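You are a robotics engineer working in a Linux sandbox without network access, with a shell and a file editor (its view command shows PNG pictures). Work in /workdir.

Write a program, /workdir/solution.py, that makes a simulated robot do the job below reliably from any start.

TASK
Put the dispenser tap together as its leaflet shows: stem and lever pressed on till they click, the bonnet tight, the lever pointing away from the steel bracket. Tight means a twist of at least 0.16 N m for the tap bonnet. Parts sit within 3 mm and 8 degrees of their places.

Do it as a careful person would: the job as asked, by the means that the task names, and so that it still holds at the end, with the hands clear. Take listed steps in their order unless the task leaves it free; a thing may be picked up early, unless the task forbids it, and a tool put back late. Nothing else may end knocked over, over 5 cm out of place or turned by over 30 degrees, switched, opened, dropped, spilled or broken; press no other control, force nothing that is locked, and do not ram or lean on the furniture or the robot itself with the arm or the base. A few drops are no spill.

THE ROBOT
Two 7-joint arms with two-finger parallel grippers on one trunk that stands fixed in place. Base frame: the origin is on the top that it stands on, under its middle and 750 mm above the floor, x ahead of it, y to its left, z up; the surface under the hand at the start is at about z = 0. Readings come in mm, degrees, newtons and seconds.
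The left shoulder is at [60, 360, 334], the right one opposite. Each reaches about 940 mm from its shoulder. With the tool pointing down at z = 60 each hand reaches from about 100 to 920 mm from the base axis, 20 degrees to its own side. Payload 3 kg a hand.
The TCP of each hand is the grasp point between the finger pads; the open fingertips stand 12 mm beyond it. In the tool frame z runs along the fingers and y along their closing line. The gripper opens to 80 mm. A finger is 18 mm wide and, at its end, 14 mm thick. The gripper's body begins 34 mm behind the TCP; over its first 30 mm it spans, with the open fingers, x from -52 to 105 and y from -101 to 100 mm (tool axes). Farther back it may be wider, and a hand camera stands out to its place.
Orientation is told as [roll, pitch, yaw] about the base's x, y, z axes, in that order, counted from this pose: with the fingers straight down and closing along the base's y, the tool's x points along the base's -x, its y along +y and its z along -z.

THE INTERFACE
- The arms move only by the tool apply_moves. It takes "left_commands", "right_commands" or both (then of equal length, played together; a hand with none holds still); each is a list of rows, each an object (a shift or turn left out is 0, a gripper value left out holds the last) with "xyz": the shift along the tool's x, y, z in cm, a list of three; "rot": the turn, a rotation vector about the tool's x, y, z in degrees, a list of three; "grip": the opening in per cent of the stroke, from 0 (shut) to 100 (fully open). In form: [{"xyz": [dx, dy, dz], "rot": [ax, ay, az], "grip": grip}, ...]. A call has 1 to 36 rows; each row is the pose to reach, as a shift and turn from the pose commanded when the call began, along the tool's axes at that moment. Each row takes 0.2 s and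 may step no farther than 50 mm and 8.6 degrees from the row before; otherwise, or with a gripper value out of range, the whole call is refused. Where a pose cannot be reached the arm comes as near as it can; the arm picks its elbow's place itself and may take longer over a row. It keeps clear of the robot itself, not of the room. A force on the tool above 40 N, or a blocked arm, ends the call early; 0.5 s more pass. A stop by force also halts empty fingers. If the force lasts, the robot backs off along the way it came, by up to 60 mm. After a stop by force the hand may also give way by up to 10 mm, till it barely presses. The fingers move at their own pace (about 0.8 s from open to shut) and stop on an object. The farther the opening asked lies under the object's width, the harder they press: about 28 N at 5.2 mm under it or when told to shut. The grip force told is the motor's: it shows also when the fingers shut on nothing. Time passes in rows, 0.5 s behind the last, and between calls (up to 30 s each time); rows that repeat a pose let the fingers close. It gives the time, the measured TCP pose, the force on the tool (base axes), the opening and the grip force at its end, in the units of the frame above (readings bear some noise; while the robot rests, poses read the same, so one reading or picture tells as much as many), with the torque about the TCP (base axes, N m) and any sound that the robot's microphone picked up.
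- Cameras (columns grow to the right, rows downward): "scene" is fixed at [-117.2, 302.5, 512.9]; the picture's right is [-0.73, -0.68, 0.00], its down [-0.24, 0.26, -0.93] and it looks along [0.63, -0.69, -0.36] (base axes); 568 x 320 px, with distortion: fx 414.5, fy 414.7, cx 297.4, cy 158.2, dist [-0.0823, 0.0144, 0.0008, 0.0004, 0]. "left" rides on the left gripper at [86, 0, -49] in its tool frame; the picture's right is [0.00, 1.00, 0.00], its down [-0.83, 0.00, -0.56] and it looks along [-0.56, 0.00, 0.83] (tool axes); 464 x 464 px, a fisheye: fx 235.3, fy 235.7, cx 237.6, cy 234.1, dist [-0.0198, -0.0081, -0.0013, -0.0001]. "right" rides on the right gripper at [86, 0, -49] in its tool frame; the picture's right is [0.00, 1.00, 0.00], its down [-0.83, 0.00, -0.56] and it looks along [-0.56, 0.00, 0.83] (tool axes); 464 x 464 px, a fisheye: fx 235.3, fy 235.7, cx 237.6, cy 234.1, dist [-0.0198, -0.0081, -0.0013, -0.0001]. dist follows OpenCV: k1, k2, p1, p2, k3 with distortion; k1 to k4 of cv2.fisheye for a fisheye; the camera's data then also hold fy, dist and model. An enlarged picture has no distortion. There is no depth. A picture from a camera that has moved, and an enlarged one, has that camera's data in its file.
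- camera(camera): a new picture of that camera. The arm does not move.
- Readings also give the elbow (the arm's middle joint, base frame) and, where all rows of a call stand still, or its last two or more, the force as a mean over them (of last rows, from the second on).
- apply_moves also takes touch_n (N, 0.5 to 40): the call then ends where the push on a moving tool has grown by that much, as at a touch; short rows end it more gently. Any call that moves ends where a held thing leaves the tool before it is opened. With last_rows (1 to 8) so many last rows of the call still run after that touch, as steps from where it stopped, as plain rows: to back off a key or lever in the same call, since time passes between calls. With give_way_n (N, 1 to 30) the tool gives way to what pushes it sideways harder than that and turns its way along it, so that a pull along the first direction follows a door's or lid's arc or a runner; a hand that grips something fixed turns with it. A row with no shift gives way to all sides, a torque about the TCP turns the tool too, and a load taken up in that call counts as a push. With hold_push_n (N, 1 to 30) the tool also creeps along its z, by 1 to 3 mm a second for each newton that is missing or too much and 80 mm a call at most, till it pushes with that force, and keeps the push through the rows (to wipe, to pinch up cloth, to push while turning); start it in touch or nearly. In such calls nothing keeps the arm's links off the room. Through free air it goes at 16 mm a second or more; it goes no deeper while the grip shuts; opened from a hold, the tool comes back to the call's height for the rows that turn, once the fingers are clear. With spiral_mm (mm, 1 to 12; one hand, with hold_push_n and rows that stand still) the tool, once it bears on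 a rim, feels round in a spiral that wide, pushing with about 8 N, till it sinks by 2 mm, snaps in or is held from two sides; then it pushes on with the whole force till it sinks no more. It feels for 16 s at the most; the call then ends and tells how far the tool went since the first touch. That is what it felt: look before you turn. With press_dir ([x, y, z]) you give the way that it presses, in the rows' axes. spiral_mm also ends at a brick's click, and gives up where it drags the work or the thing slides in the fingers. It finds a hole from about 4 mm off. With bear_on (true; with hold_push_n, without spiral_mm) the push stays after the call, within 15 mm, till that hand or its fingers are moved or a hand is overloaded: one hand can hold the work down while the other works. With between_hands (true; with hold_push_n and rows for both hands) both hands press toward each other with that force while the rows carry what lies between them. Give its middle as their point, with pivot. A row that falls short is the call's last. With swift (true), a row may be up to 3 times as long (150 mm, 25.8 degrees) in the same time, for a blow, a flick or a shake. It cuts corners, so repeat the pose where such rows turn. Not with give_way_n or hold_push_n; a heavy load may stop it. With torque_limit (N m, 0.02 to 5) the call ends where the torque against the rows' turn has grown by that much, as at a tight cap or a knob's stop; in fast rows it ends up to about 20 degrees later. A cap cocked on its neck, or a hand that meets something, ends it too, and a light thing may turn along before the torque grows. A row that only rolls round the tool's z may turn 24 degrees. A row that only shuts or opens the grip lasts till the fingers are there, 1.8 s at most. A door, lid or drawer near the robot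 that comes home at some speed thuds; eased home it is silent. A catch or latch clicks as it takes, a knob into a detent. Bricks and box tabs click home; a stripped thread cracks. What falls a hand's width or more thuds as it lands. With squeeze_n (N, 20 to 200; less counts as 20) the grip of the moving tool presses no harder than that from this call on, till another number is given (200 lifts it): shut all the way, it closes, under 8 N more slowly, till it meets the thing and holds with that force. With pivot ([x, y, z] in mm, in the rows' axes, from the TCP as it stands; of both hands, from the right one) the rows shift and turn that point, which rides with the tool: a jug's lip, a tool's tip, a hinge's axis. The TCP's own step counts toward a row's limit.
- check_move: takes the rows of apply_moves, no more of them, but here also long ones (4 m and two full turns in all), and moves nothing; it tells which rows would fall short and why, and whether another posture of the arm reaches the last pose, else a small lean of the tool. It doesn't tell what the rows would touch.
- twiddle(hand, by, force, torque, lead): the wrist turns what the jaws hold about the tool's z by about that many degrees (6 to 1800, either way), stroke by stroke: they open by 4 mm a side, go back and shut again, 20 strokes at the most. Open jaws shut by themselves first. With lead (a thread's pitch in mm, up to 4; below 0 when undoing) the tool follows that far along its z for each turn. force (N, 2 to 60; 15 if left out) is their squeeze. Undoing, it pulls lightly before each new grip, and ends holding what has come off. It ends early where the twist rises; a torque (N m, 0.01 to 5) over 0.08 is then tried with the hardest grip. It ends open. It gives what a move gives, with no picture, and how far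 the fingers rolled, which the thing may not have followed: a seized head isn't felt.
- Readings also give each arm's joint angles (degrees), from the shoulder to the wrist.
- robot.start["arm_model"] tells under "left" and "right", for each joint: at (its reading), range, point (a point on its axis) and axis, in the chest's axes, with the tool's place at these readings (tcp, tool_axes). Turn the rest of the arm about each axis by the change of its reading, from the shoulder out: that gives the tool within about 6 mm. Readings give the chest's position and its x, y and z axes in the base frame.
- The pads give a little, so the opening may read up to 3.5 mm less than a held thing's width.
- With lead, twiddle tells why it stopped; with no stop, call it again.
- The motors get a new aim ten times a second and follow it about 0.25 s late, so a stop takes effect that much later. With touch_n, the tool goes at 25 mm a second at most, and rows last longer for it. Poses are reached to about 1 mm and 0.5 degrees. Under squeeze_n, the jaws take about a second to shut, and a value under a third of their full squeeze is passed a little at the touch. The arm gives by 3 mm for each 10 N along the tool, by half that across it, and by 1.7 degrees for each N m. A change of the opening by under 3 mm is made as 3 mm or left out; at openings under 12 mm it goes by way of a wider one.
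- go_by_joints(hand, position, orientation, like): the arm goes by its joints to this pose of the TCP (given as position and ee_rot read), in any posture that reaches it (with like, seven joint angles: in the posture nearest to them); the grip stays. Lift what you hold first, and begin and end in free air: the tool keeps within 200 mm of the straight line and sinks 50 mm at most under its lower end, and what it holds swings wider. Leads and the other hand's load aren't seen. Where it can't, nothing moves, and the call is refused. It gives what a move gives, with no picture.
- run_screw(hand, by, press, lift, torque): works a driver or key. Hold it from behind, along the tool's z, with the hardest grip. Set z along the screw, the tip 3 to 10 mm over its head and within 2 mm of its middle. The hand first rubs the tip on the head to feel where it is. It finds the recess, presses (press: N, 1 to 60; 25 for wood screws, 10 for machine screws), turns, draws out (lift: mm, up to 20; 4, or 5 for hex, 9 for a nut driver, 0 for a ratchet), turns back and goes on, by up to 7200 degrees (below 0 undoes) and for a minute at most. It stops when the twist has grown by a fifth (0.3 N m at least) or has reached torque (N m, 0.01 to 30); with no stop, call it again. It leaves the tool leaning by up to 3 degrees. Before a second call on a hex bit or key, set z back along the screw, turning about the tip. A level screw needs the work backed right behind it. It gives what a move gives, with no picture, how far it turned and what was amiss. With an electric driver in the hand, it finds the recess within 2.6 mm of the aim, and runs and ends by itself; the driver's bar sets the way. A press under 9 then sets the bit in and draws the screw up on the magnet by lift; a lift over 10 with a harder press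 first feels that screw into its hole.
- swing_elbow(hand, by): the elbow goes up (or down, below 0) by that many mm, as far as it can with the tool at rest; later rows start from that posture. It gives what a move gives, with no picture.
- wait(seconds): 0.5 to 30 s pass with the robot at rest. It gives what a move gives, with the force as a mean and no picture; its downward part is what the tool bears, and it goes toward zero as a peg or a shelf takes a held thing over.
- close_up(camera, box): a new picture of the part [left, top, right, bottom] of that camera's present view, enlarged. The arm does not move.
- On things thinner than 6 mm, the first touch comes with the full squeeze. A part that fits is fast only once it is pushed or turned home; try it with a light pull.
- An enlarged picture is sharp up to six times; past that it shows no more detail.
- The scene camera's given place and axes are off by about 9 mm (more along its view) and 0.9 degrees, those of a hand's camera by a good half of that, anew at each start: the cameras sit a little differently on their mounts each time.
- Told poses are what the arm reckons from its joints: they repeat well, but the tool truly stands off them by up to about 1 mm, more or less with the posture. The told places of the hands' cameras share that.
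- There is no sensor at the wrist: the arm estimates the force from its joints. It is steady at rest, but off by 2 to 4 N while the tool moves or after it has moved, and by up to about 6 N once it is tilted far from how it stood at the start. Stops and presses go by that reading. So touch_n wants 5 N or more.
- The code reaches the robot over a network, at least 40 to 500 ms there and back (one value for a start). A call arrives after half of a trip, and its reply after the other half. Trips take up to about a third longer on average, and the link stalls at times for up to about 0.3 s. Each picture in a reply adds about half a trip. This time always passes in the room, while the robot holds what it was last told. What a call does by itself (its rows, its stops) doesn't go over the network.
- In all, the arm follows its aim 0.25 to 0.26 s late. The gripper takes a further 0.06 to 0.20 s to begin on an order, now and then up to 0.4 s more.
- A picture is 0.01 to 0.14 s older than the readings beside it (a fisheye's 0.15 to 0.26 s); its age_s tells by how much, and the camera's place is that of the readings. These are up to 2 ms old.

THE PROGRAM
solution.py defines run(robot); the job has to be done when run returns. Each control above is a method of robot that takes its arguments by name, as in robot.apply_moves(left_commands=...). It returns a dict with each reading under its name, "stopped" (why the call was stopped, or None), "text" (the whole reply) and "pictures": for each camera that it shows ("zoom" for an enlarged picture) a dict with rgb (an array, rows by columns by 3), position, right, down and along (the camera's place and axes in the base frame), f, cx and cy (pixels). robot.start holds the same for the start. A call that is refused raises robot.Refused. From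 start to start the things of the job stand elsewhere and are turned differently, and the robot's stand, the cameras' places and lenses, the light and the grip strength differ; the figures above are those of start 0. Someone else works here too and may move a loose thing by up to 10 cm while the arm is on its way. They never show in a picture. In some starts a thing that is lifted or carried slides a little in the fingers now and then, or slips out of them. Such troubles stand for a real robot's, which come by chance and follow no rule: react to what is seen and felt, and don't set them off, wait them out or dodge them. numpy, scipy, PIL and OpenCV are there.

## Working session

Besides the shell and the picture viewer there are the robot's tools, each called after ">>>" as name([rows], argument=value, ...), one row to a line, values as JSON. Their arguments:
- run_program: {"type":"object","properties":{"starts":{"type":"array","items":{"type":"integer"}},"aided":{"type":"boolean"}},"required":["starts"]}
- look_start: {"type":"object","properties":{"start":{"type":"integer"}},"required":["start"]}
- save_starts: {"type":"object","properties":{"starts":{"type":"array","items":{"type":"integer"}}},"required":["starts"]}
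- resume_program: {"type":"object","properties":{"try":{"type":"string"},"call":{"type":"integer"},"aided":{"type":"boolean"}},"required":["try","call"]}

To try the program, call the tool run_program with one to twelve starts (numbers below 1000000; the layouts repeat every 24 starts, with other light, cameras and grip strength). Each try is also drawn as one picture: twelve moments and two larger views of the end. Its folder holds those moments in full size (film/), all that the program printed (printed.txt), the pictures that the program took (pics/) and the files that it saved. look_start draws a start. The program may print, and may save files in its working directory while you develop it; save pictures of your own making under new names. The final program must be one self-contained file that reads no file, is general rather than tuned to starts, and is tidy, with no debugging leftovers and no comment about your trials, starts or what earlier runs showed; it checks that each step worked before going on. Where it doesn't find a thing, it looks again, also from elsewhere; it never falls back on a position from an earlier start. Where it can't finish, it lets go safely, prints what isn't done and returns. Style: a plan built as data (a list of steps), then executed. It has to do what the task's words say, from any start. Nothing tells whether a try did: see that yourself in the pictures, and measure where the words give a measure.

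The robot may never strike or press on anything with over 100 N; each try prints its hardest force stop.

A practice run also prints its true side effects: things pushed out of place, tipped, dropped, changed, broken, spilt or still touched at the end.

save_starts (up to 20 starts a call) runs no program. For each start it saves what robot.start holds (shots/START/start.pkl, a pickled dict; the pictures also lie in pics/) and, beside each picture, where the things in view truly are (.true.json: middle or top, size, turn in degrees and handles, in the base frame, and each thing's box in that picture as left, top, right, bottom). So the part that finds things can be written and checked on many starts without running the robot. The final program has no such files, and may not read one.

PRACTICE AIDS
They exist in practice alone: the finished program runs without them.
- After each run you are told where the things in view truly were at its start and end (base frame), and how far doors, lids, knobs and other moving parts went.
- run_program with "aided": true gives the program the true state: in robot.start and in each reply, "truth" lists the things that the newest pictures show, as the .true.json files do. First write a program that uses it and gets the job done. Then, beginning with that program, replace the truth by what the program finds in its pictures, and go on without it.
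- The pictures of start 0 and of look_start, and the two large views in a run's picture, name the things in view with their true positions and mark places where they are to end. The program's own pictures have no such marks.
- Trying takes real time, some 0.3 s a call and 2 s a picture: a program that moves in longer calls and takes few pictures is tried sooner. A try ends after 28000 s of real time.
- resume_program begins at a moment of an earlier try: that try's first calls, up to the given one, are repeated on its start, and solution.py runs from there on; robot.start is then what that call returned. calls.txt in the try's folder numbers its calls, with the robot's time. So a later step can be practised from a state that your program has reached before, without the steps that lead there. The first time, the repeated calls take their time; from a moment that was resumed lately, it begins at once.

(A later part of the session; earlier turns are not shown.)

```bash
cd /workdir && ls && wc -l src/*.py && cat mk.sh && cat src/a_core.py
```

```text
__pycache__
ba.py
ba2.py
bd.py
coil.py
dbg.py
dev.py
e1.py
e2.py
ed.py
ex1.py
ex2.py
ex3.py
ex4.py
ex5.py
ex6.py
ex7.py
ex8.py
ex9.py
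exS.py
exl.py
exlib.py
f13.py
geo.py
lf.sh
lg.sh
lib0.py
mk.sh
mont.py
ov.py
p_ref.py
padfit.py
padfit2.py
pics
runs
shapefit.py
shots
solution.py
src
src_v1
src_v2
src_v3
st.py
start0
t1.py
t10.py
t11.py
t12.py
t13.py
t13b.py
t14.py
t15.py
t16.py
t17.py
t18.py
t19.py
t2.py
t20.py
t21.py
t22.py
t23.py
t24.py
t25.py
t26.py
t27.py
t28.py
t29.py
t3.py
t4.py
t5.py
t6.py
t7.py
t8.py
t9.py
tab.py
tb.sh
tdrag.py
tprobe.py
v
   179 src/a_core.py
   160 src/b_models.py
   186 src/c_vision.py
    86 src/d_kinematics.py
    98 src/e_collision.py
    97 src/g_arm.py
    69 src/h_eye.py
   417 src/i_survey.py
   398 src/j_plan.py
   424 src/k_hand.py
    37 src/l_job.py
  2151 total
#!/bin/bash
# mk.sh [extra files]: builds solution.py
cd /workdir; cat src/[a-z]_*.py "$@" > solution.py; python3 -m py_compile solution.py
"""Assembles the dispenser tap: seal cup, stem, spring, bonnet, lever.

Lengths are mm, angles degrees, poses 4x4 matrices in the robot's base frame.
"""
import functools
import itertools

import cv2
import numpy as np
from scipy import ndimage
from scipy.spatial import ConvexHull
from scipy.spatial.transform import Rotation

X, Y, Z = np.eye(3)


class Failed(Exception):
    """A step did not work out."""


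# ---------------------------------------------------------------- geometry

def unit(v):
    v = np.asarray(v, float)
    return v / np.maximum(np.linalg.norm(v, axis=-1, keepdims=True), 1e-12)


def turn(vector):
    return Rotation.from_rotvec(np.asarray(vector, float), degrees=True).as_matrix()


def turn_of(matrix):
    return Rotation.from_matrix(matrix).as_rotvec(degrees=True)


def pose(place=(0, 0, 0), axes=np.eye(3)):
    out = np.eye(4)
    out[:3, :3], out[:3, 3] = axes, place
    return out


def inverse(frame):
    return pose(-frame[:3, :3].T @ frame[:3, 3], frame[:3, :3].T)


def carry(frame, points):
    return np.asarray(points, float) @ frame[:3, :3].T + frame[:3, 3]


def carry_each(frames, points):
    return points @ frames[:, :3, :3].transpose(0, 2, 1) + frames[:, None, :3, 3]


def shifted(frame, by):
    return pose(frame[:3, 3] + by, frame[:3, :3])


def nudged(frame, step):
    """The pose shifted by step[:3] and turned by step[3:] about its own origin (outer axes)."""
    return pose(frame[:3, 3] + step[:3], turn(step[3:]) @ frame[:3, :3])


def pivoted(frame, point, axes):
    """The pose turned about a point."""
    return pose(point, axes) @ shifted(frame, -np.asarray(point))


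def spun(frame, degrees):
    """The pose turned about its own z."""
    return frame @ pose(axes=turn(degrees * Z))


def difference(start, goal):
    """The step by which one pose is nudged into the other."""
    return np.r_[goal[:3, 3] - start[:3, 3], turn_of(goal[:3, :3] @ start[:3, :3].T)]


def angle(a, b):
    return float(np.degrees(np.arccos(np.clip(unit(a) @ unit(b), -1, 1))))


def swing(a, b):
    """The smallest turn that takes direction a to direction b."""
    axis = np.cross(a, b)
    if np.linalg.norm(axis) < 1e-9:
        axis = np.cross(a, X if abs(unit(a)[0]) < 0.9 else Y)
    return turn(unit(axis) * angle(a, b))


def heading(yaw):
    return np.array([np.cos(np.radians(yaw)), np.sin(np.radians(yaw)), 0.0])


def yaw_of(v):
    return float(np.degrees(np.arctan2(v[1], v[0])))


def wrap(degrees):
    return (degrees + 180) % 360 - 180


def box(xs, ys, zs):
    return np.array(list(itertools.product(xs, ys, zs)), float)


def lathe(*profile, sides=40):
    """Points of a round body about z, from (radius, height) pairs."""
    a = np.arange(sides) * 2 * np.pi / sides
    return np.vstack([np.c_[r * np.cos(a), r * np.sin(a), np.full(sides, z)] for r, z in profile])


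def skin(spacing, *clouds):
    """Points spread over the faces of convex solids."""
    points = []
    for cloud in clouds:
        for a, b, c in cloud[ConvexHull(cloud).simplices]:
            count = int(3 * max(np.linalg.norm(e) for e in (b - a, c - b, a - c)) / spacing) + 1
            u, v = np.array([(i, j) for i in range(count + 1) for j in range(count + 1 - i)]).T / count
            points.append(a + np.outer(u, b - a) + np.outer(v, c - a))
    corners = np.vstack(clouds)
    points = np.vstack(points)
    return np.vstack([corners, points[np.unique((points / spacing).round(), axis=0, return_index=True)[1]]])


class Shape:
    """A union of convex solids, each given by points, with samples along its edges; the last few show only close up."""

    def __init__(self, *clouds, spacing=None, fine=0):
        self.clouds, self.coarse = [np.asarray(c, float) for c in clouds], len(clouds) - fine
        self.points = np.vstack(self.clouds)
        hulls = [ConvexHull(c) for c in self.clouds]
        self.planes = [np.unique(h.equations.round(4) + 0.0, axis=0) for h in hulls]
        if spacing:
            self._sample_edges(hulls, spacing)

    def _sample_edges(self, hulls, spacing):
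        rows = []
        for index, hull in enumerate(hulls):
            for face, neighbours in enumerate(hull.neighbors):
                for k, other in enumerate(neighbours):
                    n1, n2 = hull.equations[face, :3], hull.equations[other, :3]
                    if other < face or n1 @ n2 > 0.99999:
                        continue
                    a, b = hull.points[np.delete(hull.simplices[face], k)]
                    length = np.linalg.norm(b - a)
                    count = int(np.ceil(length / spacing))
                    rows += [[*(a + (b - a) * (i + 0.5) / count), *((b - a) / length), *n1, *n2,
                              length / count, index] for i in range(count)]
        rows = np.array(rows)
        self.at, self.along, self.n1, self.n2 = (rows[:, i:i + 3] for i in (0, 3, 6, 9))
        self.length, self.owner = rows[:, 12], rows[:, 13]
        self.sharp = (self.n1 * self.n2).sum(1) < 0.88

    def distance(self, points):
        """A lower bound on each point's distance from the shape; below zero inside."""
        return np.min([(points @ p[:, :3].T + p[:, 3]).max(-1) for p in self.planes], axis=0)

    def hides(self, eye, points, owner=None):
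        """Which of the points cannot be seen from the eye."""
        hidden = np.zeros(len(points), bool)
        for index, p in enumerate(self.planes):
            start = p[:, :3] @ eye + p[:, 3] + 0.02
            slope = (points - eye) @ p[:, :3].T
            t = -start / np.where(abs(slope) < 1e-9, 1e-9, slope)
            enter = np.where(slope < 0, t, 0).max(1)
            leave = np.where(slope >= 0, t, 1).min(1)
            cut = enter < np.minimum(leave, 1)
            hidden |= cut if owner is None else cut & (owner != index)
        return hidden

    def seen(self, view, frame):
        """Points, directions and lengths of the edges that the view should show of it at that pose."""
        eye = carry(inverse(frame), view.eye)
        front1, front2 = ((normals * (eye - self.at)).sum(1) > 0 for normals in (self.n1, self.n2))
        large = (self.owner < self.coarse) | (view.scale(frame[:3, 3]) > 4)
        shown = np.flatnonzero(((front1 != front2) | (self.sharp & front1)) & large)
        shown = shown[~self.hides(eye, self.at[shown], self.owner[shown])]
        shown = shown[view.shows(carry(frame, self.at[shown]))]
        return self.at[shown], self.along[shown], self.length[shown]
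```

```bash
cd /workdir && cat src/l_job.py
```

```text
# ---------------------------------------------------------------- the job

PLAN = (
    ("move the left hand out of the way", Worker.park_left_hand),
    ("find the tap and its parts", Worker.first_survey),
    ("put the seal cup into the body", Worker.put_in, CUP),
    ("put the stem into the seal cup", Worker.put_in, STEM),
    ("press the stem till it clicks", Worker.press_home, STEM),
    ("put the spring over the stem", Worker.put_in, SPRING),
    ("put the bonnet on the body", Worker.put_in, BONNET),
    ("screw the bonnet tight", Worker.screw_down, BONNET),
    ("put the lever on the stem, pointing away from the bracket", Worker.put_in, LEVER),
    ("press the lever till it clicks", Worker.press_home, LEVER),
)
LAST_STEP = ("take the hand away", Worker.withdraw)
ATTEMPTS = 10


def carry_out(worker, aim, action, *things):
    """Tries a step till it works or the attempts are spent; tells which."""
    for _ in range(ATTEMPTS):
        try:
            action(worker, *things)
            return True
        except (Failed, worker.robot.Refused) as trouble:
            print(f"While trying to {aim}: {trouble}")
    return False


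def run(robot):
    worker = Worker(robot)
    left = list(itertools.dropwhile(lambda step: carry_out(worker, *step), PLAN))
    if not carry_out(worker, *LAST_STEP):
        left.append(LAST_STEP)
    print("Not done: " + "; ".join(step[0] for step in left) if left else "The tap is assembled.")
```

```bash
cd /workdir && cat src/k_hand.py
```

```text
# ---------------------------------------------------------------- looking, picking and placing

LEFT_PARKING = (500, 250, 400)
# Anything may lie on the table, so the hand travels above this.
CLUTTER = Solid([box((-400, 1400), (-1400, 900), (-200, 28))])
# Where to try for a hole that was missed: along the camera's line of sight, and across it.
HOPS = ((0, 0), (1.5, 0), (-1.5, 0), (3, 0), (-3, 0), (0.8, 1.4), (-0.8, -1.4), (0.8, -1.4), (-0.8, 1.4))
TOUCH, PRESS_HELD, PRESS_ON_TOP = 4.5, 24, 28
THREAD_PITCH, STROKE, TIGHT = 1.5, 120, 0.16


class Worker:
    """The right arm with its camera, its picture of the table and what it holds."""

    def __init__(self, robot):
        self.robot, self.arm, self.world = robot, Arm(robot), World()
        self.eye = Eye(robot, self.arm)
        self.part, self.grip, self.taken_upright, self.reach = None, None, None, None
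        self.spoilt, self.doubted, self.clicked, self.maybe_in_tap = [], [], set(), set()
        self.stations, self.tap_sightings, self.chance = itertools.cycle(STATIONS), 0, np.random.default_rng(0)

    # -- getting about

    def planner(self, part):
        return Planner(self.world, part, self.arm.joints, self.spoilt)

    def held(self):
        """The pose of the part in the hand."""
        return self.arm.tool @ inverse(self.grip.tool)

    def check_hold(self):
        part, grip = self.part, self.grip
        if part is None:
            return
        low, high = (3, 80) if grip.rough else (max(grip.width - 4.5 - (part.soft or 0), 3), grip.width + 2.5)
        if self.arm.squeeze < 1 or not low < self.arm.opening < high:
            self.part = None
            raise Failed(f"the {part.name} is not in the fingers")

    def rise(self):
        """Takes the hand back up the way that it came down."""
        reach, self.reach = self.reach, None
        for _ in range(0 if reach is None else 3):
            left = reach.hover - reach.height_of(self.arm.tool)
            if left > 4:
                self.arm.move(nudged(self.arm.tool, reach.way * left), 6)

    def travel(self, joints, opening=None):
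        """Takes the arm to a posture by a way that is clear, and plans anew if it strays from that."""
        self.rise()
        self.check_hold()
        arm = self.arm
        if opening is not None:
            arm.open(opening)
        load = np.zeros((0, 3)) if self.part is None else carry(inverse(self.grip.tool), self.part.skin)
        for _ in range(6):
            for posture in route(self.world.solids() + [CLUTTER], arm.joints, joints, arm.opening, load, self.chance):
                try:
                    arm.take_posture(posture)
                finally:
                    self.check_hold()
                if posture is joints:
                    return
                if abs(arm.joints - posture).max() > 15:
                    break
        raise Failed("the arm does not keep to its way")

    def come_over(self, reach):
        """Brings the hand to where the reach begins; a reach that it cannot get to stays spoilt."""
        if reach is None:
            raise Failed("the hand has no room to work there")
        self.spoilt.append(reach.goal)
        self.travel(reach.joints, reach.opening if self.part is None else None)
        self.arm.move(reach.above(reach.hover))
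        self.reach = reach
        self.spoilt.pop()

    def let_go(self):
        self.arm.open(max(self.reach.opening, self.arm.opening + 6))
        self.part = None
        self.rise()

    def park_left_hand(self):
        reply = self.robot.wait(seconds=0.5)
        way = tool_axes(*reply["left_ee_rot"])[2] * (LEFT_PARKING[2] - reply["left_position"][2]) / 10
        self.robot.apply_moves(left_commands=[{"xyz": (way * share).tolist()} for share in np.linspace(0.125, 1, 8)])
        reply = self.robot.go_by_joints(hand="left", position=list(LEFT_PARKING), orientation=[0, 0, 0])
        if np.linalg.norm(np.subtract(reply["left_position"], LEFT_PARKING)) > 30:
            raise Failed("the left hand did not get there")

    # -- looking

    def stand_at(self, station):
        found = postures(aimed(*station))
        found = found[(abs(found[:, 0]) < 90) & (abs(found[:, 2]) < 90)]
        joints = found[abs(link_frames(found)[:, 3, 1, 3] - SHOULDER[1] - 20).argmin()]
        self.travel(joints) if self.world.fixed else self.arm.take_posture(joints)

    def pictures_from(self, station):
        self.stand_at(station)
        return self.eye.wide(), [self.eye.patch(middle, TILE_HALF) for middle in TILES]

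    def pads_view(self):
        side = self.arm.opening / 2 + 10
        return self.eye.close(carry(self.arm.tool, box((-9, 9), (-side, side), (-6, 12))), 6)

    def first_survey(self):
        """Finds the tap and, with its help, the true seat of the camera; then all else."""
        pads, pictures = [], []
        for opening in (30, 80):
            self.arm.open(opening)
            pads.append(self.pads_view())
        for station in next(self.stations):
            pictures.append(self.pictures_from(station))
            pads.append(self.pads_view())
        views = pads + [view for wide, tiles in pictures for view in [wide, *tiles]]
        if self.eye.place_by_pads(pads) < 0.35:
            raise Failed("the fingers do not show as they should")
        for view in views:
            view.set_mount(self.eye.mount)
        stations = [Station(*p) for p in pictures]
        tap, tap_views = find_tap(stations, self.world.read_room(stations))
        self.eye.mount, self.world.tap = calibrate(self.eye.mount, tap, tap_views, pads)
        for view in views:
            view.set_mount(self.eye.mount)
        self.world.read([Station(*p) for p in pictures])

    def seek(self, part):
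        """Surveys the table anew, from one set of standpoints after another, till the part's place is known."""
        for _ in STATIONS:
            if part not in self.world.places:
                self.rise()
                self.arm.open(80)
                self.world.read([Station(*self.pictures_from(station)) for station in next(self.stations)])
        if part not in self.world.places:
            self.maybe_in_tap.add(part)
            raise Failed(f"the {part.name} is not to be seen")

    def view_of(self, points, border, but):
        view = self.eye.close(points, border)
        view.blockers += self.world.blockers(but)
        return view

    def look_closely(self, part):
        """Corrects a lying part's pose by a close picture, unless it is hidden; forgets the pose if it is not there."""
        frame = self.world.places.pop(part)
        middle, points = carry(frame, part.middle), carry(frame, part.skin)
        view = self.view_of(points, 14, part)
        if view.shows(points).mean() > 0.4:
            found, support = locate_closely(part, view, frame, self.world.levels(middle))
            if support < 0.48:
                self.world.missed[part].append(middle)
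                raise Failed(f"the {part.name} is not where it was")
            frame = part.unspun(found, frame)
        self.world.places[part] = frame

    def look_at_held(self, lifted=True):
        """Measures how the part sits in the fingers; gives how far that is from what was thought, and the picture.

        If a lifted part cannot be made out, its grip counts as a rough one, so that it is laid down and taken anew.
        """
        part, tool, before = self.part, self.arm.tool, self.held()
        points = carry(before, part.skin)
        if np.linalg.norm(before[:2, 3] - self.world.tap[:2, 3]) < 15 and before[2, 3] < part.brink + 12:
            points = np.vstack([points, carry(self.world.tap, lathe((14, 55), (14, RIM)))])
        view = self.view_of(points, 10, part)
        frame, support = fit_held(part, view, before, self.grip, lifted)
        seen = support > part.sure - 0.15
        frame = frame if seen else before
        self.grip = self.grip.like(inverse(frame) @ tool)
        view.blockers = [view.blockers[0], (part.shape, frame)]
        if lifted and not seen and self.grip.firm and self.doubted.count(part) < 2:
            self.doubted.append(part)
            self.grip.firm, self.grip.rough = False, True
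            return np.inf, view
        return abs(difference(before, frame) / (1, 1, 1, 2, 2, 2)).max(), view

    def tap_in(self, view):
        """The tap's pose as this close picture has it; the mean of all such becomes the pose to go by."""
        world = self.world
        view.blockers += [(part.shape, frame) for part, frame in world.parts()]
        frame, support = fit(TAP, [view], world.tap, springs(1, 1, 0.3, 0.02, 0.02, 0.1), [2.5, 2, 1.3, 1, 0.7, 0.5])
        if support < 0.3:
            return world.tap
        self.tap_sightings += 1
        world.tap = shifted(world.tap, (frame - world.tap)[:3, 3] / (self.tap_sightings + 0.5))
        return frame

    def look_in_tap(self, part):
        """The part's height in the tap, or None if it is not seen to sit straight there from either of two sides."""
        world, tap, views = self.world, self.world.tap, []
        world.places.pop(part, None)
        self.maybe_in_tap.add(part)
        planner = Planner(world, part, self.arm.joints, [])
        for _ in range(2):
            world.seated[part] = part.landing
            try:
                self.come_over(planner.from_above(max(part.brink, part.landing + part.top) + 4, 50)[1])
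                planner.spoilt += [spun(self.reach.goal, by) for by in range(-60, 61, 15)]
                view = self.eye.close(carry(tap, lathe((16, 55), (16, 100), (16 if part.round else 42, 100))), 6)
                view.set_mount(inverse(view.tool) @ tap @ inverse(self.tap_in(view)) @ view.camera)
            finally:
                del world.seated[part]
            view.blockers[1:] = [(BORE, tap)] + [(other.shape, frame) for other, frame in world.parts()]
            views.append(view)
            frame = fit_in_tap(part, views, tap)
            if frame is not None:
                off = difference(part.unspun(spun(tap, 180), frame), frame)
                if max(abs(off[:2])) < 2.5 + part.play / 2 and off[2] < part.landing + 2 + part.play and max(abs(off[3:])) < 6:
                    world.seated[part] = off[2]
                    return off[2]
        self.maybe_in_tap.discard(part)
        if frame is not None:
            world.places[part] = frame
        return None

    # -- handling the parts

    def pick_up(self, part):
        """Comes down on the part, following it by close pictures, grips it and lifts it."""
        arm, world = self.arm, self.world
        self.seek(part)
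        plan = self.planner(part).best_pick(world.places[part])[1]
        if plan is None:
            del world.places[part]
            raise Failed(f"the hand has no room round the {part.name}")
        planned, grip, reach = plan
        world.places[part], goal = planned, reach.goal
        self.come_over(reach)
        for lower in (False, True):
            if lower:
                arm.move(reach.above(22))
            self.look_closely(part)
            middle, change = carry(planned, part.middle), difference(planned, world.places[part])
            shift = carry(world.places[part], part.middle) - middle
            if np.linalg.norm(shift) > 4 or np.linalg.norm(change[3:]) > 9:
                return
            reach.goal = shifted(pivoted(goal, middle, turn(Z * change[5])), shift)
        frame = world.places.pop(part)
        self.clicked.discard(part)
        self.spoilt.append(reach.goal)
        if not arm.approach(reach.goal) and reach.height_of(arm.tool) > 2.5:
            raise Failed(f"a finger met something beside the {part.name}")
        arm.open(0 if part.soft is None else grip.width - part.soft)
        point, closing = carry(frame, grip.point), arm.tool[:3, 1]
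        frame = pivoted(frame, point, swing((frame @ grip.tool)[:3, 1], closing))
        frame = shifted(frame, closing * ((arm.tool[:3, 3] - point) @ closing))
        self.part, self.grip, self.taken_upright = part, grip.like(inverse(frame) @ arm.tool), arm.tool[2, :3]
        try:
            self.check_hold()
        except Failed:
            arm.open(reach.opening)
            raise
        self.look_at_held(lifted=False)
        self.rise()
        self.check_hold()
        self.spoilt.pop()

    def lay_down(self, plan):
        """Sets the held part down as planned or, with no plan, in a roomy place as it was taken."""
        part = self.part
        plan = plan or self.planner(part).putting_back(self.grip, self.taken_upright)[1]
        self.come_over(plan)
        self.look_at_held()
        self.arm.move(plan.above(22))
        lowest = carry(plan.goal @ inverse(self.grip.tool), part.skin)[:, 2].min()
        self.arm.approach(shifted(plan.goal, Z * max(0.5 - lowest, -1)))
        self.check_hold()
        self.world.places[part] = settled(part, self.held())
        self.let_go()

    def bring(self, part):
        """Brings the part over the tap in a grip that lets it go in, laying it down to grip it anew where need be."""
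        for _ in range(12):
            if self.part is None:
                self.pick_up(part)
                continue
            planner = self.planner(part)
            cost, reach = planner.fitting(self.grip)
            other_cost, other = NOTHING if cost < FAIR + REGRIP else planner.setting_down(self.grip)
            if reach is None or other_cost < cost:
                self.lay_down(other)
                continue
            self.come_over(reach)
            if self.look_at_held()[0] < 2:
                return
        raise Failed(f"no good grip on the {part.name} came about")

    def feel_in(self, part):
        """Lowers the held part into the tap, trying round about if it comes down beside its hole."""
        arm, world = self.arm, self.world

        def tool_for(height, place):
            return part.unspun(pose(place + height * Z, world.in_tap(0)[:3, :3]), self.held()) @ self.grip.tool

        lift = (self.reach.goal @ inverse(self.grip.tool))[2, 3] - part.landing
        lift = min(lift + 1.5, part.fall) if lift > 0.5 else 0
        for along, across in HOPS:
            arm.move(tool_for(part.brink + 14, world.tap[:3, 3]), 6)
            arm.move(tool_for(part.brink + 9, world.tap[:3, 3]))
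            self.check_hold()
            moved, view = self.look_at_held()
            if moved > 4:
                raise Failed(f"the {part.name} has slid in the fingers")
            sight = unit((self.held()[:3, 3] - view.eye) * (1, 1, 0))
            place = self.tap_in(view)[:3, 3] * (1, 1, 0) + along * sight + across * np.cross(Z, sight)
            arm.approach(tool_for(part.brink + 1.5, place), (0.6, 1))
            arm.sink(self.held()[2, 3] - part.landing - lift, TOUCH, 1.5)
            self.check_hold()
            if self.held()[2, 3] < part.entered:
                return
            arm.move(shifted(arm.tool, Z * (part.brink + 5 - self.held()[2, 3])), 4)
        raise Failed(f"the {part.name} does not go in")

    def press(self, part, force, depth):
        """Pushes down till the part clicks, and a little more; gives the push that was reached."""
        clicks = self.arm.clicks
        push = self.arm.sink(depth, force, 0.8)
        if self.arm.clicks > clicks:
            self.clicked.add(part)
            self.arm.move(shifted(self.arm.aim, -0.5 * Z))
        self.arm.relax()
        return push

    def put_in(self, part):
        if self.part is None and part in self.maybe_in_tap and self.look_in_tap(part) is not None:
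            return
        self.bring(part)
        self.maybe_in_tap.add(part)
        clicks = self.arm.clicks
        self.feel_in(part)
        if self.arm.clicks > clicks:
            self.clicked.add(part)
        elif part.clicks:
            self.press(part, PRESS_HELD, 6)
        else:
            self.arm.relax()
        if part.clicks and part not in self.clicked:
            self.look_at_held()
            if self.held()[2, 3] > part.landing + 3 or angle(self.held()[:3, 2], Z) > 7:
                raise Failed(f"the {part.name} does not go down into its place")
        self.let_go()
        if self.look_in_tap(part) is None:
            raise Failed(f"the {part.name} does not sit in the tap")

    def press_home(self, part):
        """Presses on top of the part with a fingertip, if it has not clicked in the grip."""
        if part in self.clicked:
            return
        if part not in self.world.seated:
            self.put_in(part)
            return self.press_home(part)
        top = part.landing + part.top
        reach = self.planner(part).from_above(top, 0, 7.5)[1]
        self.come_over(reach)
        self.arm.open(0)
        self.arm.approach(reach.above(4))
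        push = self.press(part, PRESS_ON_TOP, 9)
        height = self.look_in_tap(part)
        if height is None or part not in self.clicked and (push < PRESS_ON_TOP or height > part.seat + 1):
            raise Failed(f"the {part.name} did not click")

    def roll(self, degrees, lead, **options):
        """Rolls the hand about its axis, following a thread of that pitch; gives how far it got."""
        start = self.arm.tool
        goal = spun(shifted(self.arm.aim, -Z * lead * degrees / 360), degrees)
        self.arm.move(goal, turn_step=12 if lead else 20, **options)
        return -difference(start, self.arm.tool)[5]

    def twist(self, step):
        """Rolls on in small steps; gives the mean twist that the arm reads."""
        twists = []
        for _ in range(8):
            self.roll(step, 0)
            twists.append(self.arm.torque[2])
        return np.mean(twists[2:])

    def screw_down(self, part):
        """Turns the part, stroke by stroke, till twice in a row the fingers slip on it at a twist that counts as tight.

        What the arm reads with open fingers is taken off the twist.
        """
        arm, world = self.arm, self.world
        if part not in world.seated:
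            self.put_in(part)
        height = world.seated[part]
        self.come_over(self.planner(part).turning(height + 3, 46, STROKE)[1])
        start = self.reach.goal
        arm.move(self.reach.above(20))
        if not arm.approach(start):
            raise Failed(f"a finger met something beside the {part.name}")
        stiff, idle = 0, 0.0
        for _ in range(28):
            arm.open(0)
            if abs(arm.opening - 35.5) > 2.5:
                arm.open(self.reach.opening)
                raise Failed(f"the {part.name} is not in the fingers")
            began, turned, twist = arm.tool[:3, 3], 0, -np.inf
            while turned < STROKE - 30 and twist - idle < TIGHT:
                turned += max(self.roll(STROKE - 20 - turned, THREAD_PITCH, torque_limit=0.2), 5)
                if arm.stopped or height < part.seat + 0.5:
                    twist, turned = self.twist(3), turned + 24
            height = max(height - turned * THREAD_PITCH / 360, part.seat)
            start = pose((*(began + arm.tool[:3, 3])[:2] / 2, height + 15), start[:3, :3])
            arm.open(self.reach.opening)
            if twist > -np.inf:
                idle = self.twist(-3)
            stiff = stiff + 1 if twist - idle > TIGHT + 0.02 else 0
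            if stiff == 2:
                height = self.look_in_tap(part)
                if height is None or height > part.seat + 1.1:
                    raise Failed(f"the {part.name} is stiff but not down")
                return
            arm.move(start, turn_step=20)
        self.look_in_tap(part)
        raise Failed(f"the {part.name} does not get tight")

    def withdraw(self):
        """Lays down what is still held and takes the hand up and away."""
        if self.part is not None:
            self.lay_down(None)
        self.stand_at(STATIONS[0][0])
```

```bash
cd /workdir && cat src/j_plan.py
```

```text
# ---------------------------------------------------------------- planning grips and ways

HOVER, TRAVEL_GAP, TAP_LEVEL, UPRIGHT = 45.0, 18.0, 45.0, 4.0
# Costs: of setting a part down to grip it anew, of a plan that is good enough to look no further, and of a rough grip.
REGRIP, FAIR, ROUGH = 8.0, 14.0, 34.0
NOTHING = (np.inf, None)


def first(pair):
    return pair[0]


def cheapest(options, price, slack=0.0):
    """The best, give or take the slack, of rising (least cost, option) pairs; price gives the further cost and outcome."""
    best = NOTHING
    for least, option in options:
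        if least + slack >= best[0]:
            break
        further, result = price(option)
        if least + further < best[0]:
            best = (least + further, result)
    return best


def joint_cost(path, near=None):
    """For each posture, a cost for being near a joint's limit, and far from the other posture."""
    ease = np.minimum(np.minimum(joint_room(path), 171 - path[:, 3]), 20)
    change = 0 if near is None else np.maximum(abs(path - near).max(1) - 60, 0) / 60
    return np.where(ease > 3.5, 25 / np.maximum(ease, 1) - 1.25, np.inf) + change


def room_cost(solids, path):
    room = np.minimum(links_gaps(solids, path).min(0), 25)
    return np.where(room > 0, 30 / (np.maximum(room, 0) + 5) - 1, np.inf)


def posture_for(solids, tools, near):
    """The cost of the handiest posture from which the arm can follow the tool poses, and that posture."""
    found = postures(tools[-1], 5)
    found = found[joint_cost(found) < np.inf]
    if not len(found):
        return NOTHING
    costs = joint_cost(found, near) + room_cost(solids, found)

    def price(index):
        path = np.vstack([found[index], *follow(found[index], tools[-2::-1])])
        strain = joint_cost(path) + room_cost(solids, path)
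        return strain.max() - strain[0] + max(abs(np.diff(path, axis=0)).max(initial=0) - 8, 0), path[-1]

    return cheapest([(costs[i], i) for i in np.argsort(costs)[:18:3]], price, 0.7)


class Reach:
    """A way for the hand to come down to a pose: against which direction, from which height and posture, how far open.

    lean is a turn that the hand starts with and gives up as it comes down.
    """

    def __init__(self, goal, up, hover, joints, opening, lean=np.zeros(3)):
        self.goal, self.up, self.hover, self.joints, self.opening = goal, up, hover, joints, opening
        self.way = np.r_[up, lean / hover]

    def above(self, height):
        return nudged(self.goal, self.way * height)

    def height_of(self, tool):
        return (tool - self.goal)[:3, 3] @ self.up


def descent(tool, up, heights):
    return [shifted(tool, up * height) for height in heights]


def way_in(solids, tool, ups, hover, width, passing, give):
    """The cost, goal, direction and opening for bringing the hand to the pose, short by up to give where it must be.

    width is the opening on the part, passing the least that gets past it.
    """
    for play in (10, 5):
        opening = min(passing + play, 80)
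        closing = np.linspace(width, opening, int((opening - width) / 24) + 2)
        lifts = np.linspace(0, give, 13)
        lifts = lifts[HAND_CORNERS.gaps(solids, descent(tool, ups[0], lifts), opening, 1) >= SLIT]
        goals = (shifted(tool, ups[0] * lift) for lift in lifts)
        goal = next((g for g in goals if FINE_HAND.gaps(solids, [g], closing, 1).min() >= SLIT), None)
        if goal is None or opening < passing + 4:
            continue
        rooms = [FINE_HAND.gaps(solids, descent(goal, up, hover * np.array([0.1, 0.22, 0.4, 0.65, 1])), opening, 4) for up in ups]
        room, up = max(((r.min() + r[-1] / 4 - 1, up) for r, up in zip(rooms, ups) if r.min() >= SLIT), key=first, default=(-9, None))
        if room > (2 if play > 5 else -9):
            return (10 - play) / 3 + 1.5 * (4 - room) + 2 * (goal - tool)[2, 3] / give, (goal, up, opening)
    return NOTHING


def spins(part, frame):
    """The poses that are the same to a part."""
    if not part.round:
        return frame[None]
    sides = [frame, frame @ pose(Z * 12, DOWN)] if part is SPRING else [frame]
    upright = abs(frame[2, 2]) > 0.995
    return np.array([spun(side, yaw_of(side[0 if upright else 2, :3]) + by)
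                     for side in sides for by in np.arange(0, 360, 7.5 if upright else 15)])


def nearest_rest(part, frame):
    """The rank of the rest that is nearest to a part's pose, and the turn into it."""
    ups = [(rank, same[:3, :3] @ up) for rank, up in enumerate(part.rests) for same in spins(part, frame)]
    rank, up = max(ups, key=lambda pair: pair[1][2])
    return rank, swing(up, Z)


def settled(part, frame):
    """The pose into which a part drops when it is let go just over the table."""
    return part.lying(nearest_rest(part, frame)[1] @ frame[:3, :3], carry(frame, part.middle) * (1, 1, 0))


def holds(frames, grip):
    """Those of a lying part's poses in which the grip comes from above, and a cost for the hand's slant in each."""
    rises = np.clip(frames[:, 2, :3] @ grip.tool[:3, :3], -1, 1)
    lean, skew = np.degrees(np.arccos(-rises[:, 2])), np.degrees(np.arcsin(abs(rises[:, 1])))
    fit_ = (lean < 62) & (skew < 42)
    return frames[fit_], (lean / 20 + skew / 8)[fit_]


def free_places(solids, tap, near):
    """A few places on the bare table with room round them for the fingers and the hand, each with a cost."""
    places = box(np.arange(220, 521, 15), tap[1, 3] + np.arange(-270, 166, 15), [0])
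    low, high = (gap(solids, places[:, None] + height * Z, enough=room) for height, room in ((10, 70), (55, 125)))
    costs = (-low / 8 - high / 10 + np.maximum(340 - np.linalg.norm((places - SHOULDER)[:, :2], axis=1), 0) / 20
             + np.linalg.norm(places - near, axis=1) / 200)
    found = []
    for index in np.argsort(costs):
        if low[index] > 36 and len(found) < 6 and all(np.linalg.norm(places[index] - p) > 55 for _, p in found):
            found.append((costs[index], places[index]))
    return [(cost - found[0][0], place) for cost, place in found]


def roomy(solids, options):
    """Of (cost, tool pose, opening, option) rows, the costs and options that leave the hand room, the cheapest first."""
    options = sorted(options, key=first)
    for start in range(0, len(options), 200):
        some = options[start:start + 200]
        for hand in (HAND_CORNERS, COARSE_HAND):
            if some:
                _, tools, openings, _ = zip(*some)
                some = list(itertools.compress(some, hand.gaps(solids, tools, openings, 1) >= SLIT))
        yield from ((cost, option) for cost, _, _, option in some)


def pinched(local, more=0.0, deeper=0.0):
    """For each row of points in the tool's frame, how far either way those reach that lie between pads so much larger."""
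    x, y, z = np.moveaxis(local, -1, 0)
    between_pads = np.maximum(np.maximum(abs(x) - 8.7, z - deeper - 11.8), (abs(x) + z - deeper - 18.2) * 0.7) < more
    return np.array([np.where(between_pads, side * y, -40).max(1) for side in (-1, 1)])


def rough_grips(solids, part, frame):
    """Ways to take a cramped part anyhow, found by drawing hand poses ever closer round the best so far.

    A draw is the hand's yaw, skew and pitch and the place of its pads; one finger may sweep the part along.
    The part must not grow wider toward the pads' edges, or it would squirt out.
    """
    points, middle = carry(frame, part.skin), carry(frame, part.middle)
    sweep_cost = 0.8 if points[:, 2].min() > 1.5 or middle[2] > 13 else 0.15 if part.round else 0.4

    def rate(draws):
        yaws = about(2, np.radians(draws[:, 0]))
        tools = np.tile(np.eye(4), (len(draws), 1, 1))
        tools[:, :3, :3] = yaws @ about(0, np.radians(draws[:, 1])) @ about(1, np.radians(draws[:, 2])) @ DOWN
        tools[:, :3, 3] = middle + (yaws @ draws[:, 3:, None])[..., 0] - 7 * tools[:, :3, 2]
        local = (points - tools[:, None, :3, 3]) @ tools[:, :3, :3]
        inner, sides, outer = (pinched(local, more) for more in (-2.5, 0, 2))
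        width, sweep = sides.sum(0), (sides[1] - sides[0]) / 2
        opening = 2 * pinched(local, 3, 30).max(0) + 5.5
        room = np.minimum(*(COARSE_HAND.gaps(solids, tools, o, 3) for o in (np.minimum(opening, 80), np.maximum(width, 0))))
        jam = gap(solids, points[::4] + 2 * Z - (sweep[:, None] * tools[:, :3, 1] * (1, 1, 0))[:, None], enough=0)
        taper = (np.minimum(outer - inner, 6) + (outer - inner) / 10).sum(0)
        cost = (5 * taper + np.maximum(5 - width, 0) + abs(sweep) * sweep_cost - jam + abs(draws[:, 1:4]) @ (0.3, 0.05, 0.2)
                + (3 - room) + 8 * np.maximum(SLIT + 0.7 - room, 0) + 15 * np.maximum(opening - 81, 0))
        return cost, tools, width, sweep

    chance, found = np.random.default_rng(0), []
    for yaw, pitch in itertools.product(range(0, 360, 30), (-30, 30)):
        best = np.array([yaw, 0, pitch, 0, 0, 0]) + chance.normal(size=(80, 6)) * (12, 4, 16, 5, 10, 3)
        for _ in range(16):
            draws = np.vstack([best[:10], chance.multivariate_normal(best.mean(0), 2 * np.cov(best.T) + 0.05 * np.eye(6), 70)])
            cost, tools, widths, sweeps = rate(draws)
            best, index = draws[np.argsort(cost)[:14]], cost.argmin()
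        tool = tools[index]
        point = carry(inverse(frame) @ tool, (0, sweeps[index], 7))
        found.append((cost[index], (Grip(point, inverse(frame) @ tool, max(widths[index], 5), give=1.5, rough=True), tool)))
    return sorted((option for option in found if option[0] < 60), key=first)


class Planner:
    """Plans how to get one part into the tap. Each plan is a cost and an outcome; spoilt tool poses cost more."""

    def __init__(self, world, part, near, spoilt):
        self.world, self.part, self.near, self.spoilt = world, part, near, spoilt
        self.solids = world.solids(but=part)
        self.fitting, self.setting_down = map(functools.cache, (self.fitting, self.setting_down))
        self.places = free_places(self.solids[1:], world.tap, tool_at(near)[:3, 3])
        self.rests = [(cost + 3 * rank, frame, self.going_on(frame, rank)) for cost, place in self.places
                      for rank, up in enumerate(part.rests) for frame in part.resting(up, range(0, 360, 30), place)]

    def reach(self, tool, ups, hover, width, passing, give):
        cost, way = way_in(self.solids, tool, ups, hover, width, passing, give)
        if way is None:
            return NOTHING
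        goal, up, opening = way
        hover = max(hover - (goal - tool)[2, 3], 20)
        strain, joints = posture_for(self.solids, descent(goal, up, np.linspace(hover, 0, 4)), self.near)
        alike = [np.linalg.norm(difference(goal, other) / (12, 12, 12, 25, 25, 25)) < 1 for other in self.spoilt]
        return cost + strain + 8 * sum(alike), Reach(goal, up, hover, joints, opening)

    def on_table(self, frame, grip, tool, give):
        """The reach for a lying part: from straight above or along the fingers, if possible with the part in sight."""
        ups = [unit(Z - tool[:3, 1] * tool[2, 1]), -tool[:3, 2]]
        ups = [Z] if frame[2, 3] > TAP_LEVEL else ups if angle(*ups) > 8 else ups[:1]
        local = carry_each(np.array([inverse(t) @ frame for up in ups for t in descent(tool, up, range(0, 25, 4))]), self.part.skin)
        passing = 2 * abs(local[(abs(local[..., 0]) < 11) & (local[..., 2] < 13.5), 1]).max(initial=0)
        eye, points = carry(shifted(tool, 30 * ups[0]), MOUNT[:3, 3]), carry(frame, self.part.skin[::8])
        hidden = np.any([solid.shape.hides(eye, points) for solid in self.solids[1:]], axis=0) * (frame[2, 3] < TAP_LEVEL)
        return shifted_cost(self.reach(tool, ups, HOVER, grip.width, max(passing, grip.width), give), 8 * hidden.mean())

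    def at_tap(self, tools, hover, width, give):
        """The reach for the handiest of some tool poses over the tap."""
        costs = [joint_cost(postures(tool, 8), self.near).min(initial=np.inf) for tool in tools]
        return cheapest([(costs[i], i) for i in np.argsort(costs)],
                        lambda i: shifted_cost(self.reach(tools[i], [Z], hover, width, width, give), -costs[i]), 3)

    def fitting(self, grip):
        """The reach that puts the part, held in that grip, into the tap."""
        part = self.part
        tools = [tool for tool in spins(part, self.world.in_tap(part.landing))[::2] @ grip.tool
                 if angle(tool[:3, 2], -Z) < 100 and abs(tool[2, 1]) < 0.7]
        if not grip.firm or not tools:
            return NOTHING
        low_camera = max(45 - carry(tools[0], MOUNT[:3, 3])[2] + tools[0][2, 3], 0) / 10
        return shifted_cost(self.at_tap(tools, part.brink + 20 - part.landing, grip.width, max(part.fall, 0.1)), low_camera)

    def from_above(self, height, width, aside=0):
        """The reach that has the lowest edge of the fingertips at that height, aside of the tap's axis."""
        down = pose(self.world.in_tap(height)[:3, 3], DOWN)
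        tools = [spun(down, yaw) @ pose(axes=turn(pitch * Y)) @ pose((6.5 * np.sign(pitch), aside, -12))
                 for yaw in range(0, 360, 30) for pitch in (0, -14, 14)]
        return self.at_tap(tools, 20, width, 0.1)

    def turning(self, height, width, stroke):
        """The reach that has the fingers round the tap's axis, the wrist wound back so that it can roll by the stroke."""
        def leaned(joints, yaw):
            reach = Reach(tool_at(joints), Z, HOVER, None, width, 10 * heading(yaw))
            path = follow(joints, [reach.above(height) for height in np.linspace(0, HOVER, 4)[1:]])
            reach.joints = path[-1]
            return (joint_cost(path) + room_cost(self.solids, path)).max(), reach

        def price(joints):
            tools = [spun(tool_at(joints), by) for by in np.linspace(0, stroke, 11)]
            if FINE_HAND.gaps(self.solids, tools, width, 1).min() < SLIT:
                return NOTHING
            return min((leaned(joints, yaw) for yaw in range(0, 360, 60)), key=first)

        starts = postures(pose(self.world.in_tap(height + 12)[:3, 3], DOWN), 3)
        starts[:, 6] = JOINT_RANGE[6].mean() - stroke / 3
        costs = joint_cost(starts, self.near) + room_cost(self.solids, starts)
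        return cheapest([(costs[i], starts[i]) for i in np.argsort(costs)[:30:2]], price)

    def going_on(self, frame, rank):
        """A function that gives the cost of going on from a pose of rest."""
        return functools.cache(lambda: min(self.pick(frame, self.fitting, FAIR)[0], 30 + 10 * rank))

    def laying(self, grip, rests, give):
        """The reach for the best of some (cost, pose, cost of going on) in which to lay the part down."""
        def price(option):
            frame, onward = option
            cost, reach = self.on_table(frame, grip, frame @ grip.tool, give)
            return NOTHING if cost == np.inf else (cost + onward(), reach)

        options = [(REGRIP + cost, shifted(frame @ grip.tool, give * Z), grip.width + 5, (frame, onward))
                   for cost, frame, onward in rests]
        return cheapest(itertools.islice(roomy(self.solids, options), 80), price, FAIR)

    def setting_down(self, grip):
        """Lays the part down for a new grip: in a pose of rest or, to roll it over, with the hand pitched far."""
        if grip.rough:
            return NOTHING
        rests = [(cost + slant, same, onward) for cost, frame, onward in self.rests if grip.firm
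                 for same, slant in zip(*holds(spins(self.part, frame)[::2], grip))]
        best = self.laying(grip, rests, 3)
        from_below = grip.tool[2, 2] > 0.5
        pitches = (-32, 45) if not grip.firm or from_below and best[0] > ROUGH + 10 else ()
        return min([best] + [self.putting_back(grip, -leaning(pitch)) for pitch in pitches], key=first)

    def putting_back(self, grip, up):
        """Lays the part down with that direction of the tool upward, however it then topples."""
        axes = swing(grip.tool[:3, :3] @ up, Z)
        rank, fall = nearest_rest(self.part, pose(axes=axes))
        frames = [(cost + np.linalg.norm(turn_of(fall)) / 2, self.part.lying(turn(yaw * Z) @ axes, place))
                  for cost, place in self.places for yaw in range(0, 360, 20)]
        return self.laying(grip, [(cost, frame, self.going_on(settled(self.part, frame), rank)) for cost, frame in frames], 10)

    def pick(self, frame, onward, limit=np.inf):
        """The part's pose, the grip and the reach for picking it up; onward plans the grip's use."""
        frames, options, known = spins(self.part, frame), [], {}
        for grip in (grip for grip in self.part.grips if grip.firm or onward != self.fitting):
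            for (same, slant), twist in itertools.product(zip(*holds(frames, grip)), grip.twists):
                cost = grip.cost + slant + abs(twist) / 6
                if cost < limit:
                    tool = pivoted(same @ grip.tool, carry(same, grip.point), about(2, np.radians(twist)))
                    options.append((cost, shifted(tool, grip.give * Z), grip.width + 5, (same, grip, tool)))

        def price(option):
            same, grip, tool = option
            enough = grip not in known and sum(ROUGH < cost < np.inf for cost in known.values()) >= 30
            cost, reach = NOTHING if enough or known.get(grip) == np.inf else self.on_table(same, grip, tool, grip.give)
            if cost < np.inf:
                known[grip] = onward(grip)[0]
            return cost + known.get(grip, 0), (same, grip, reach)

        return cheapest(roomy(self.solids, options), price, 4 if onward == self.fitting else FAIR + REGRIP)

    def grab(self, frame):
        """The same for a rough grip."""
        def price(option):
            grip, tool = option
            cost, reach = self.on_table(frame, grip, tool, grip.give)
            return ROUGH + cost, (frame, grip, reach)

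        return cheapest(rough_grips(self.solids, self.part, frame), price, ROUGH + 4)

    def best_pick(self, frame):
        best = self.pick(frame, self.fitting)
        if best[0] > FAIR + REGRIP:
            best = min(best, self.pick(frame, self.setting_down), key=first)
        cramped = all(np.linalg.norm((carry(frame, self.part.middle) - place)[:2]) > 40 for _, place in self.places)
        return best if best[0] < (ROUGH + 4 if cramped else np.inf) else min(best, self.grab(frame), key=first)


def shifted_cost(plan, by):
    return plan[0] + by, plan[1]


def route(solids, start, goal, opening, load, chance):
    """Postures that lead from one to the other while the arm, and the points of its load, keep clear.

    Toward an end that is close to a solid, less room is asked from that solid. No stop on the way has the upper arm
    upright, as the robot then shares the turn between its first and third joint in its own way.
    """
    def gaps(path):
        tools, least = tool_at(path), links_gaps(solids, path) + 10
        points = np.concatenate([COARSE_HAND.at(tools, opening), carry_each(tools, load)], axis=1)
        least[:-1] = np.minimum(least[:-1], gap_to_each(solids, points, np.r_[COARSE_HAND.room, np.zeros(len(load))], TRAVEL_GAP))
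        return least

    def farthest(a, b):
        """The last posture on the way from a to b up to which all is clear."""
        path = np.linspace(a, b, int(abs(b - a).max() / 2) + 2)
        apart = np.linalg.norm(tool_at(path)[:, None, :3, 3] - tool_at(ends)[:, :3, 3], axis=2)
        grown = np.maximum(abs(path[:, None] - ends).max(2) / 4, apart / 10)
        needed = np.minimum((slack[:, None] + grown).min(2), TRAVEL_GAP)
        for k in range(1, len(path), 8):
            blocked = np.flatnonzero((gaps(path[k:k + 8]) < needed[:, k:k + 8]).any(0))
            if len(blocked):
                return path[k + blocked[0] - 1]
        return b

    def grow(tree, target):
        way = min(tree, key=lambda way: np.linalg.norm((way[-1] - target) * (1, 1, 1, 1, 0.6, 0.6, 0.4)))
        reached = farthest(way[-1], target)
        if reached is not target:
            reached = way[-1] + 0.8 * (reached - way[-1])
        if abs(reached[1]) < UPRIGHT and reached is not start and reached is not goal:
            return way
        tree.append(way + [reached])
        return tree[-1]

    ends = np.array([start, goal])
    slack = np.minimum(gaps(ends) - 1.5, 8)
    trees = [[start]], [[goal]]
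    ways = [start], grow(trees[1], start)
    for count in range(1500):
        if ways[0][-1] is ways[1][-1]:
            way, steps = ways[0] + ways[1][-2::-1], [start]
            while steps[-1] is not goal:
                after = next(i for i, posture in enumerate(way) if posture is steps[-1]) + 1
                steps.append(next((p for p in way[:after:-1] if farthest(steps[-1], p) is p), way[after]))
            stops = [p for a, b in zip(steps, steps[1:]) for p in np.linspace(a, b, int(abs(b - a).max() / 45) + 2)[1:]]
            return [posture for posture in stops[:-1] if abs(posture[1]) >= UPRIGHT] + [goal]
        side = count % 2
        via = ends[side] + chance.uniform() ** 2 * (ends[1 - side] - ends[side]) + chance.normal(0, min(10 + count / 6, 60), 7)
        if count % 4 < 2:
            via = trees[side][chance.integers(len(trees[side]))][-1]
            via, = follow(via, [shifted(tool_at(via), chance.normal((-25, 25, 50), 45))])
        way = grow(trees[side], np.clip(via, JOINT_RANGE[:, 0] + 6, JOINT_RANGE[:, 1] - 6))
        ways = (way, grow(trees[1 - side], way[-1]))[::1 - 2 * side]
    raise Failed("there is no clear way for the arm")
```

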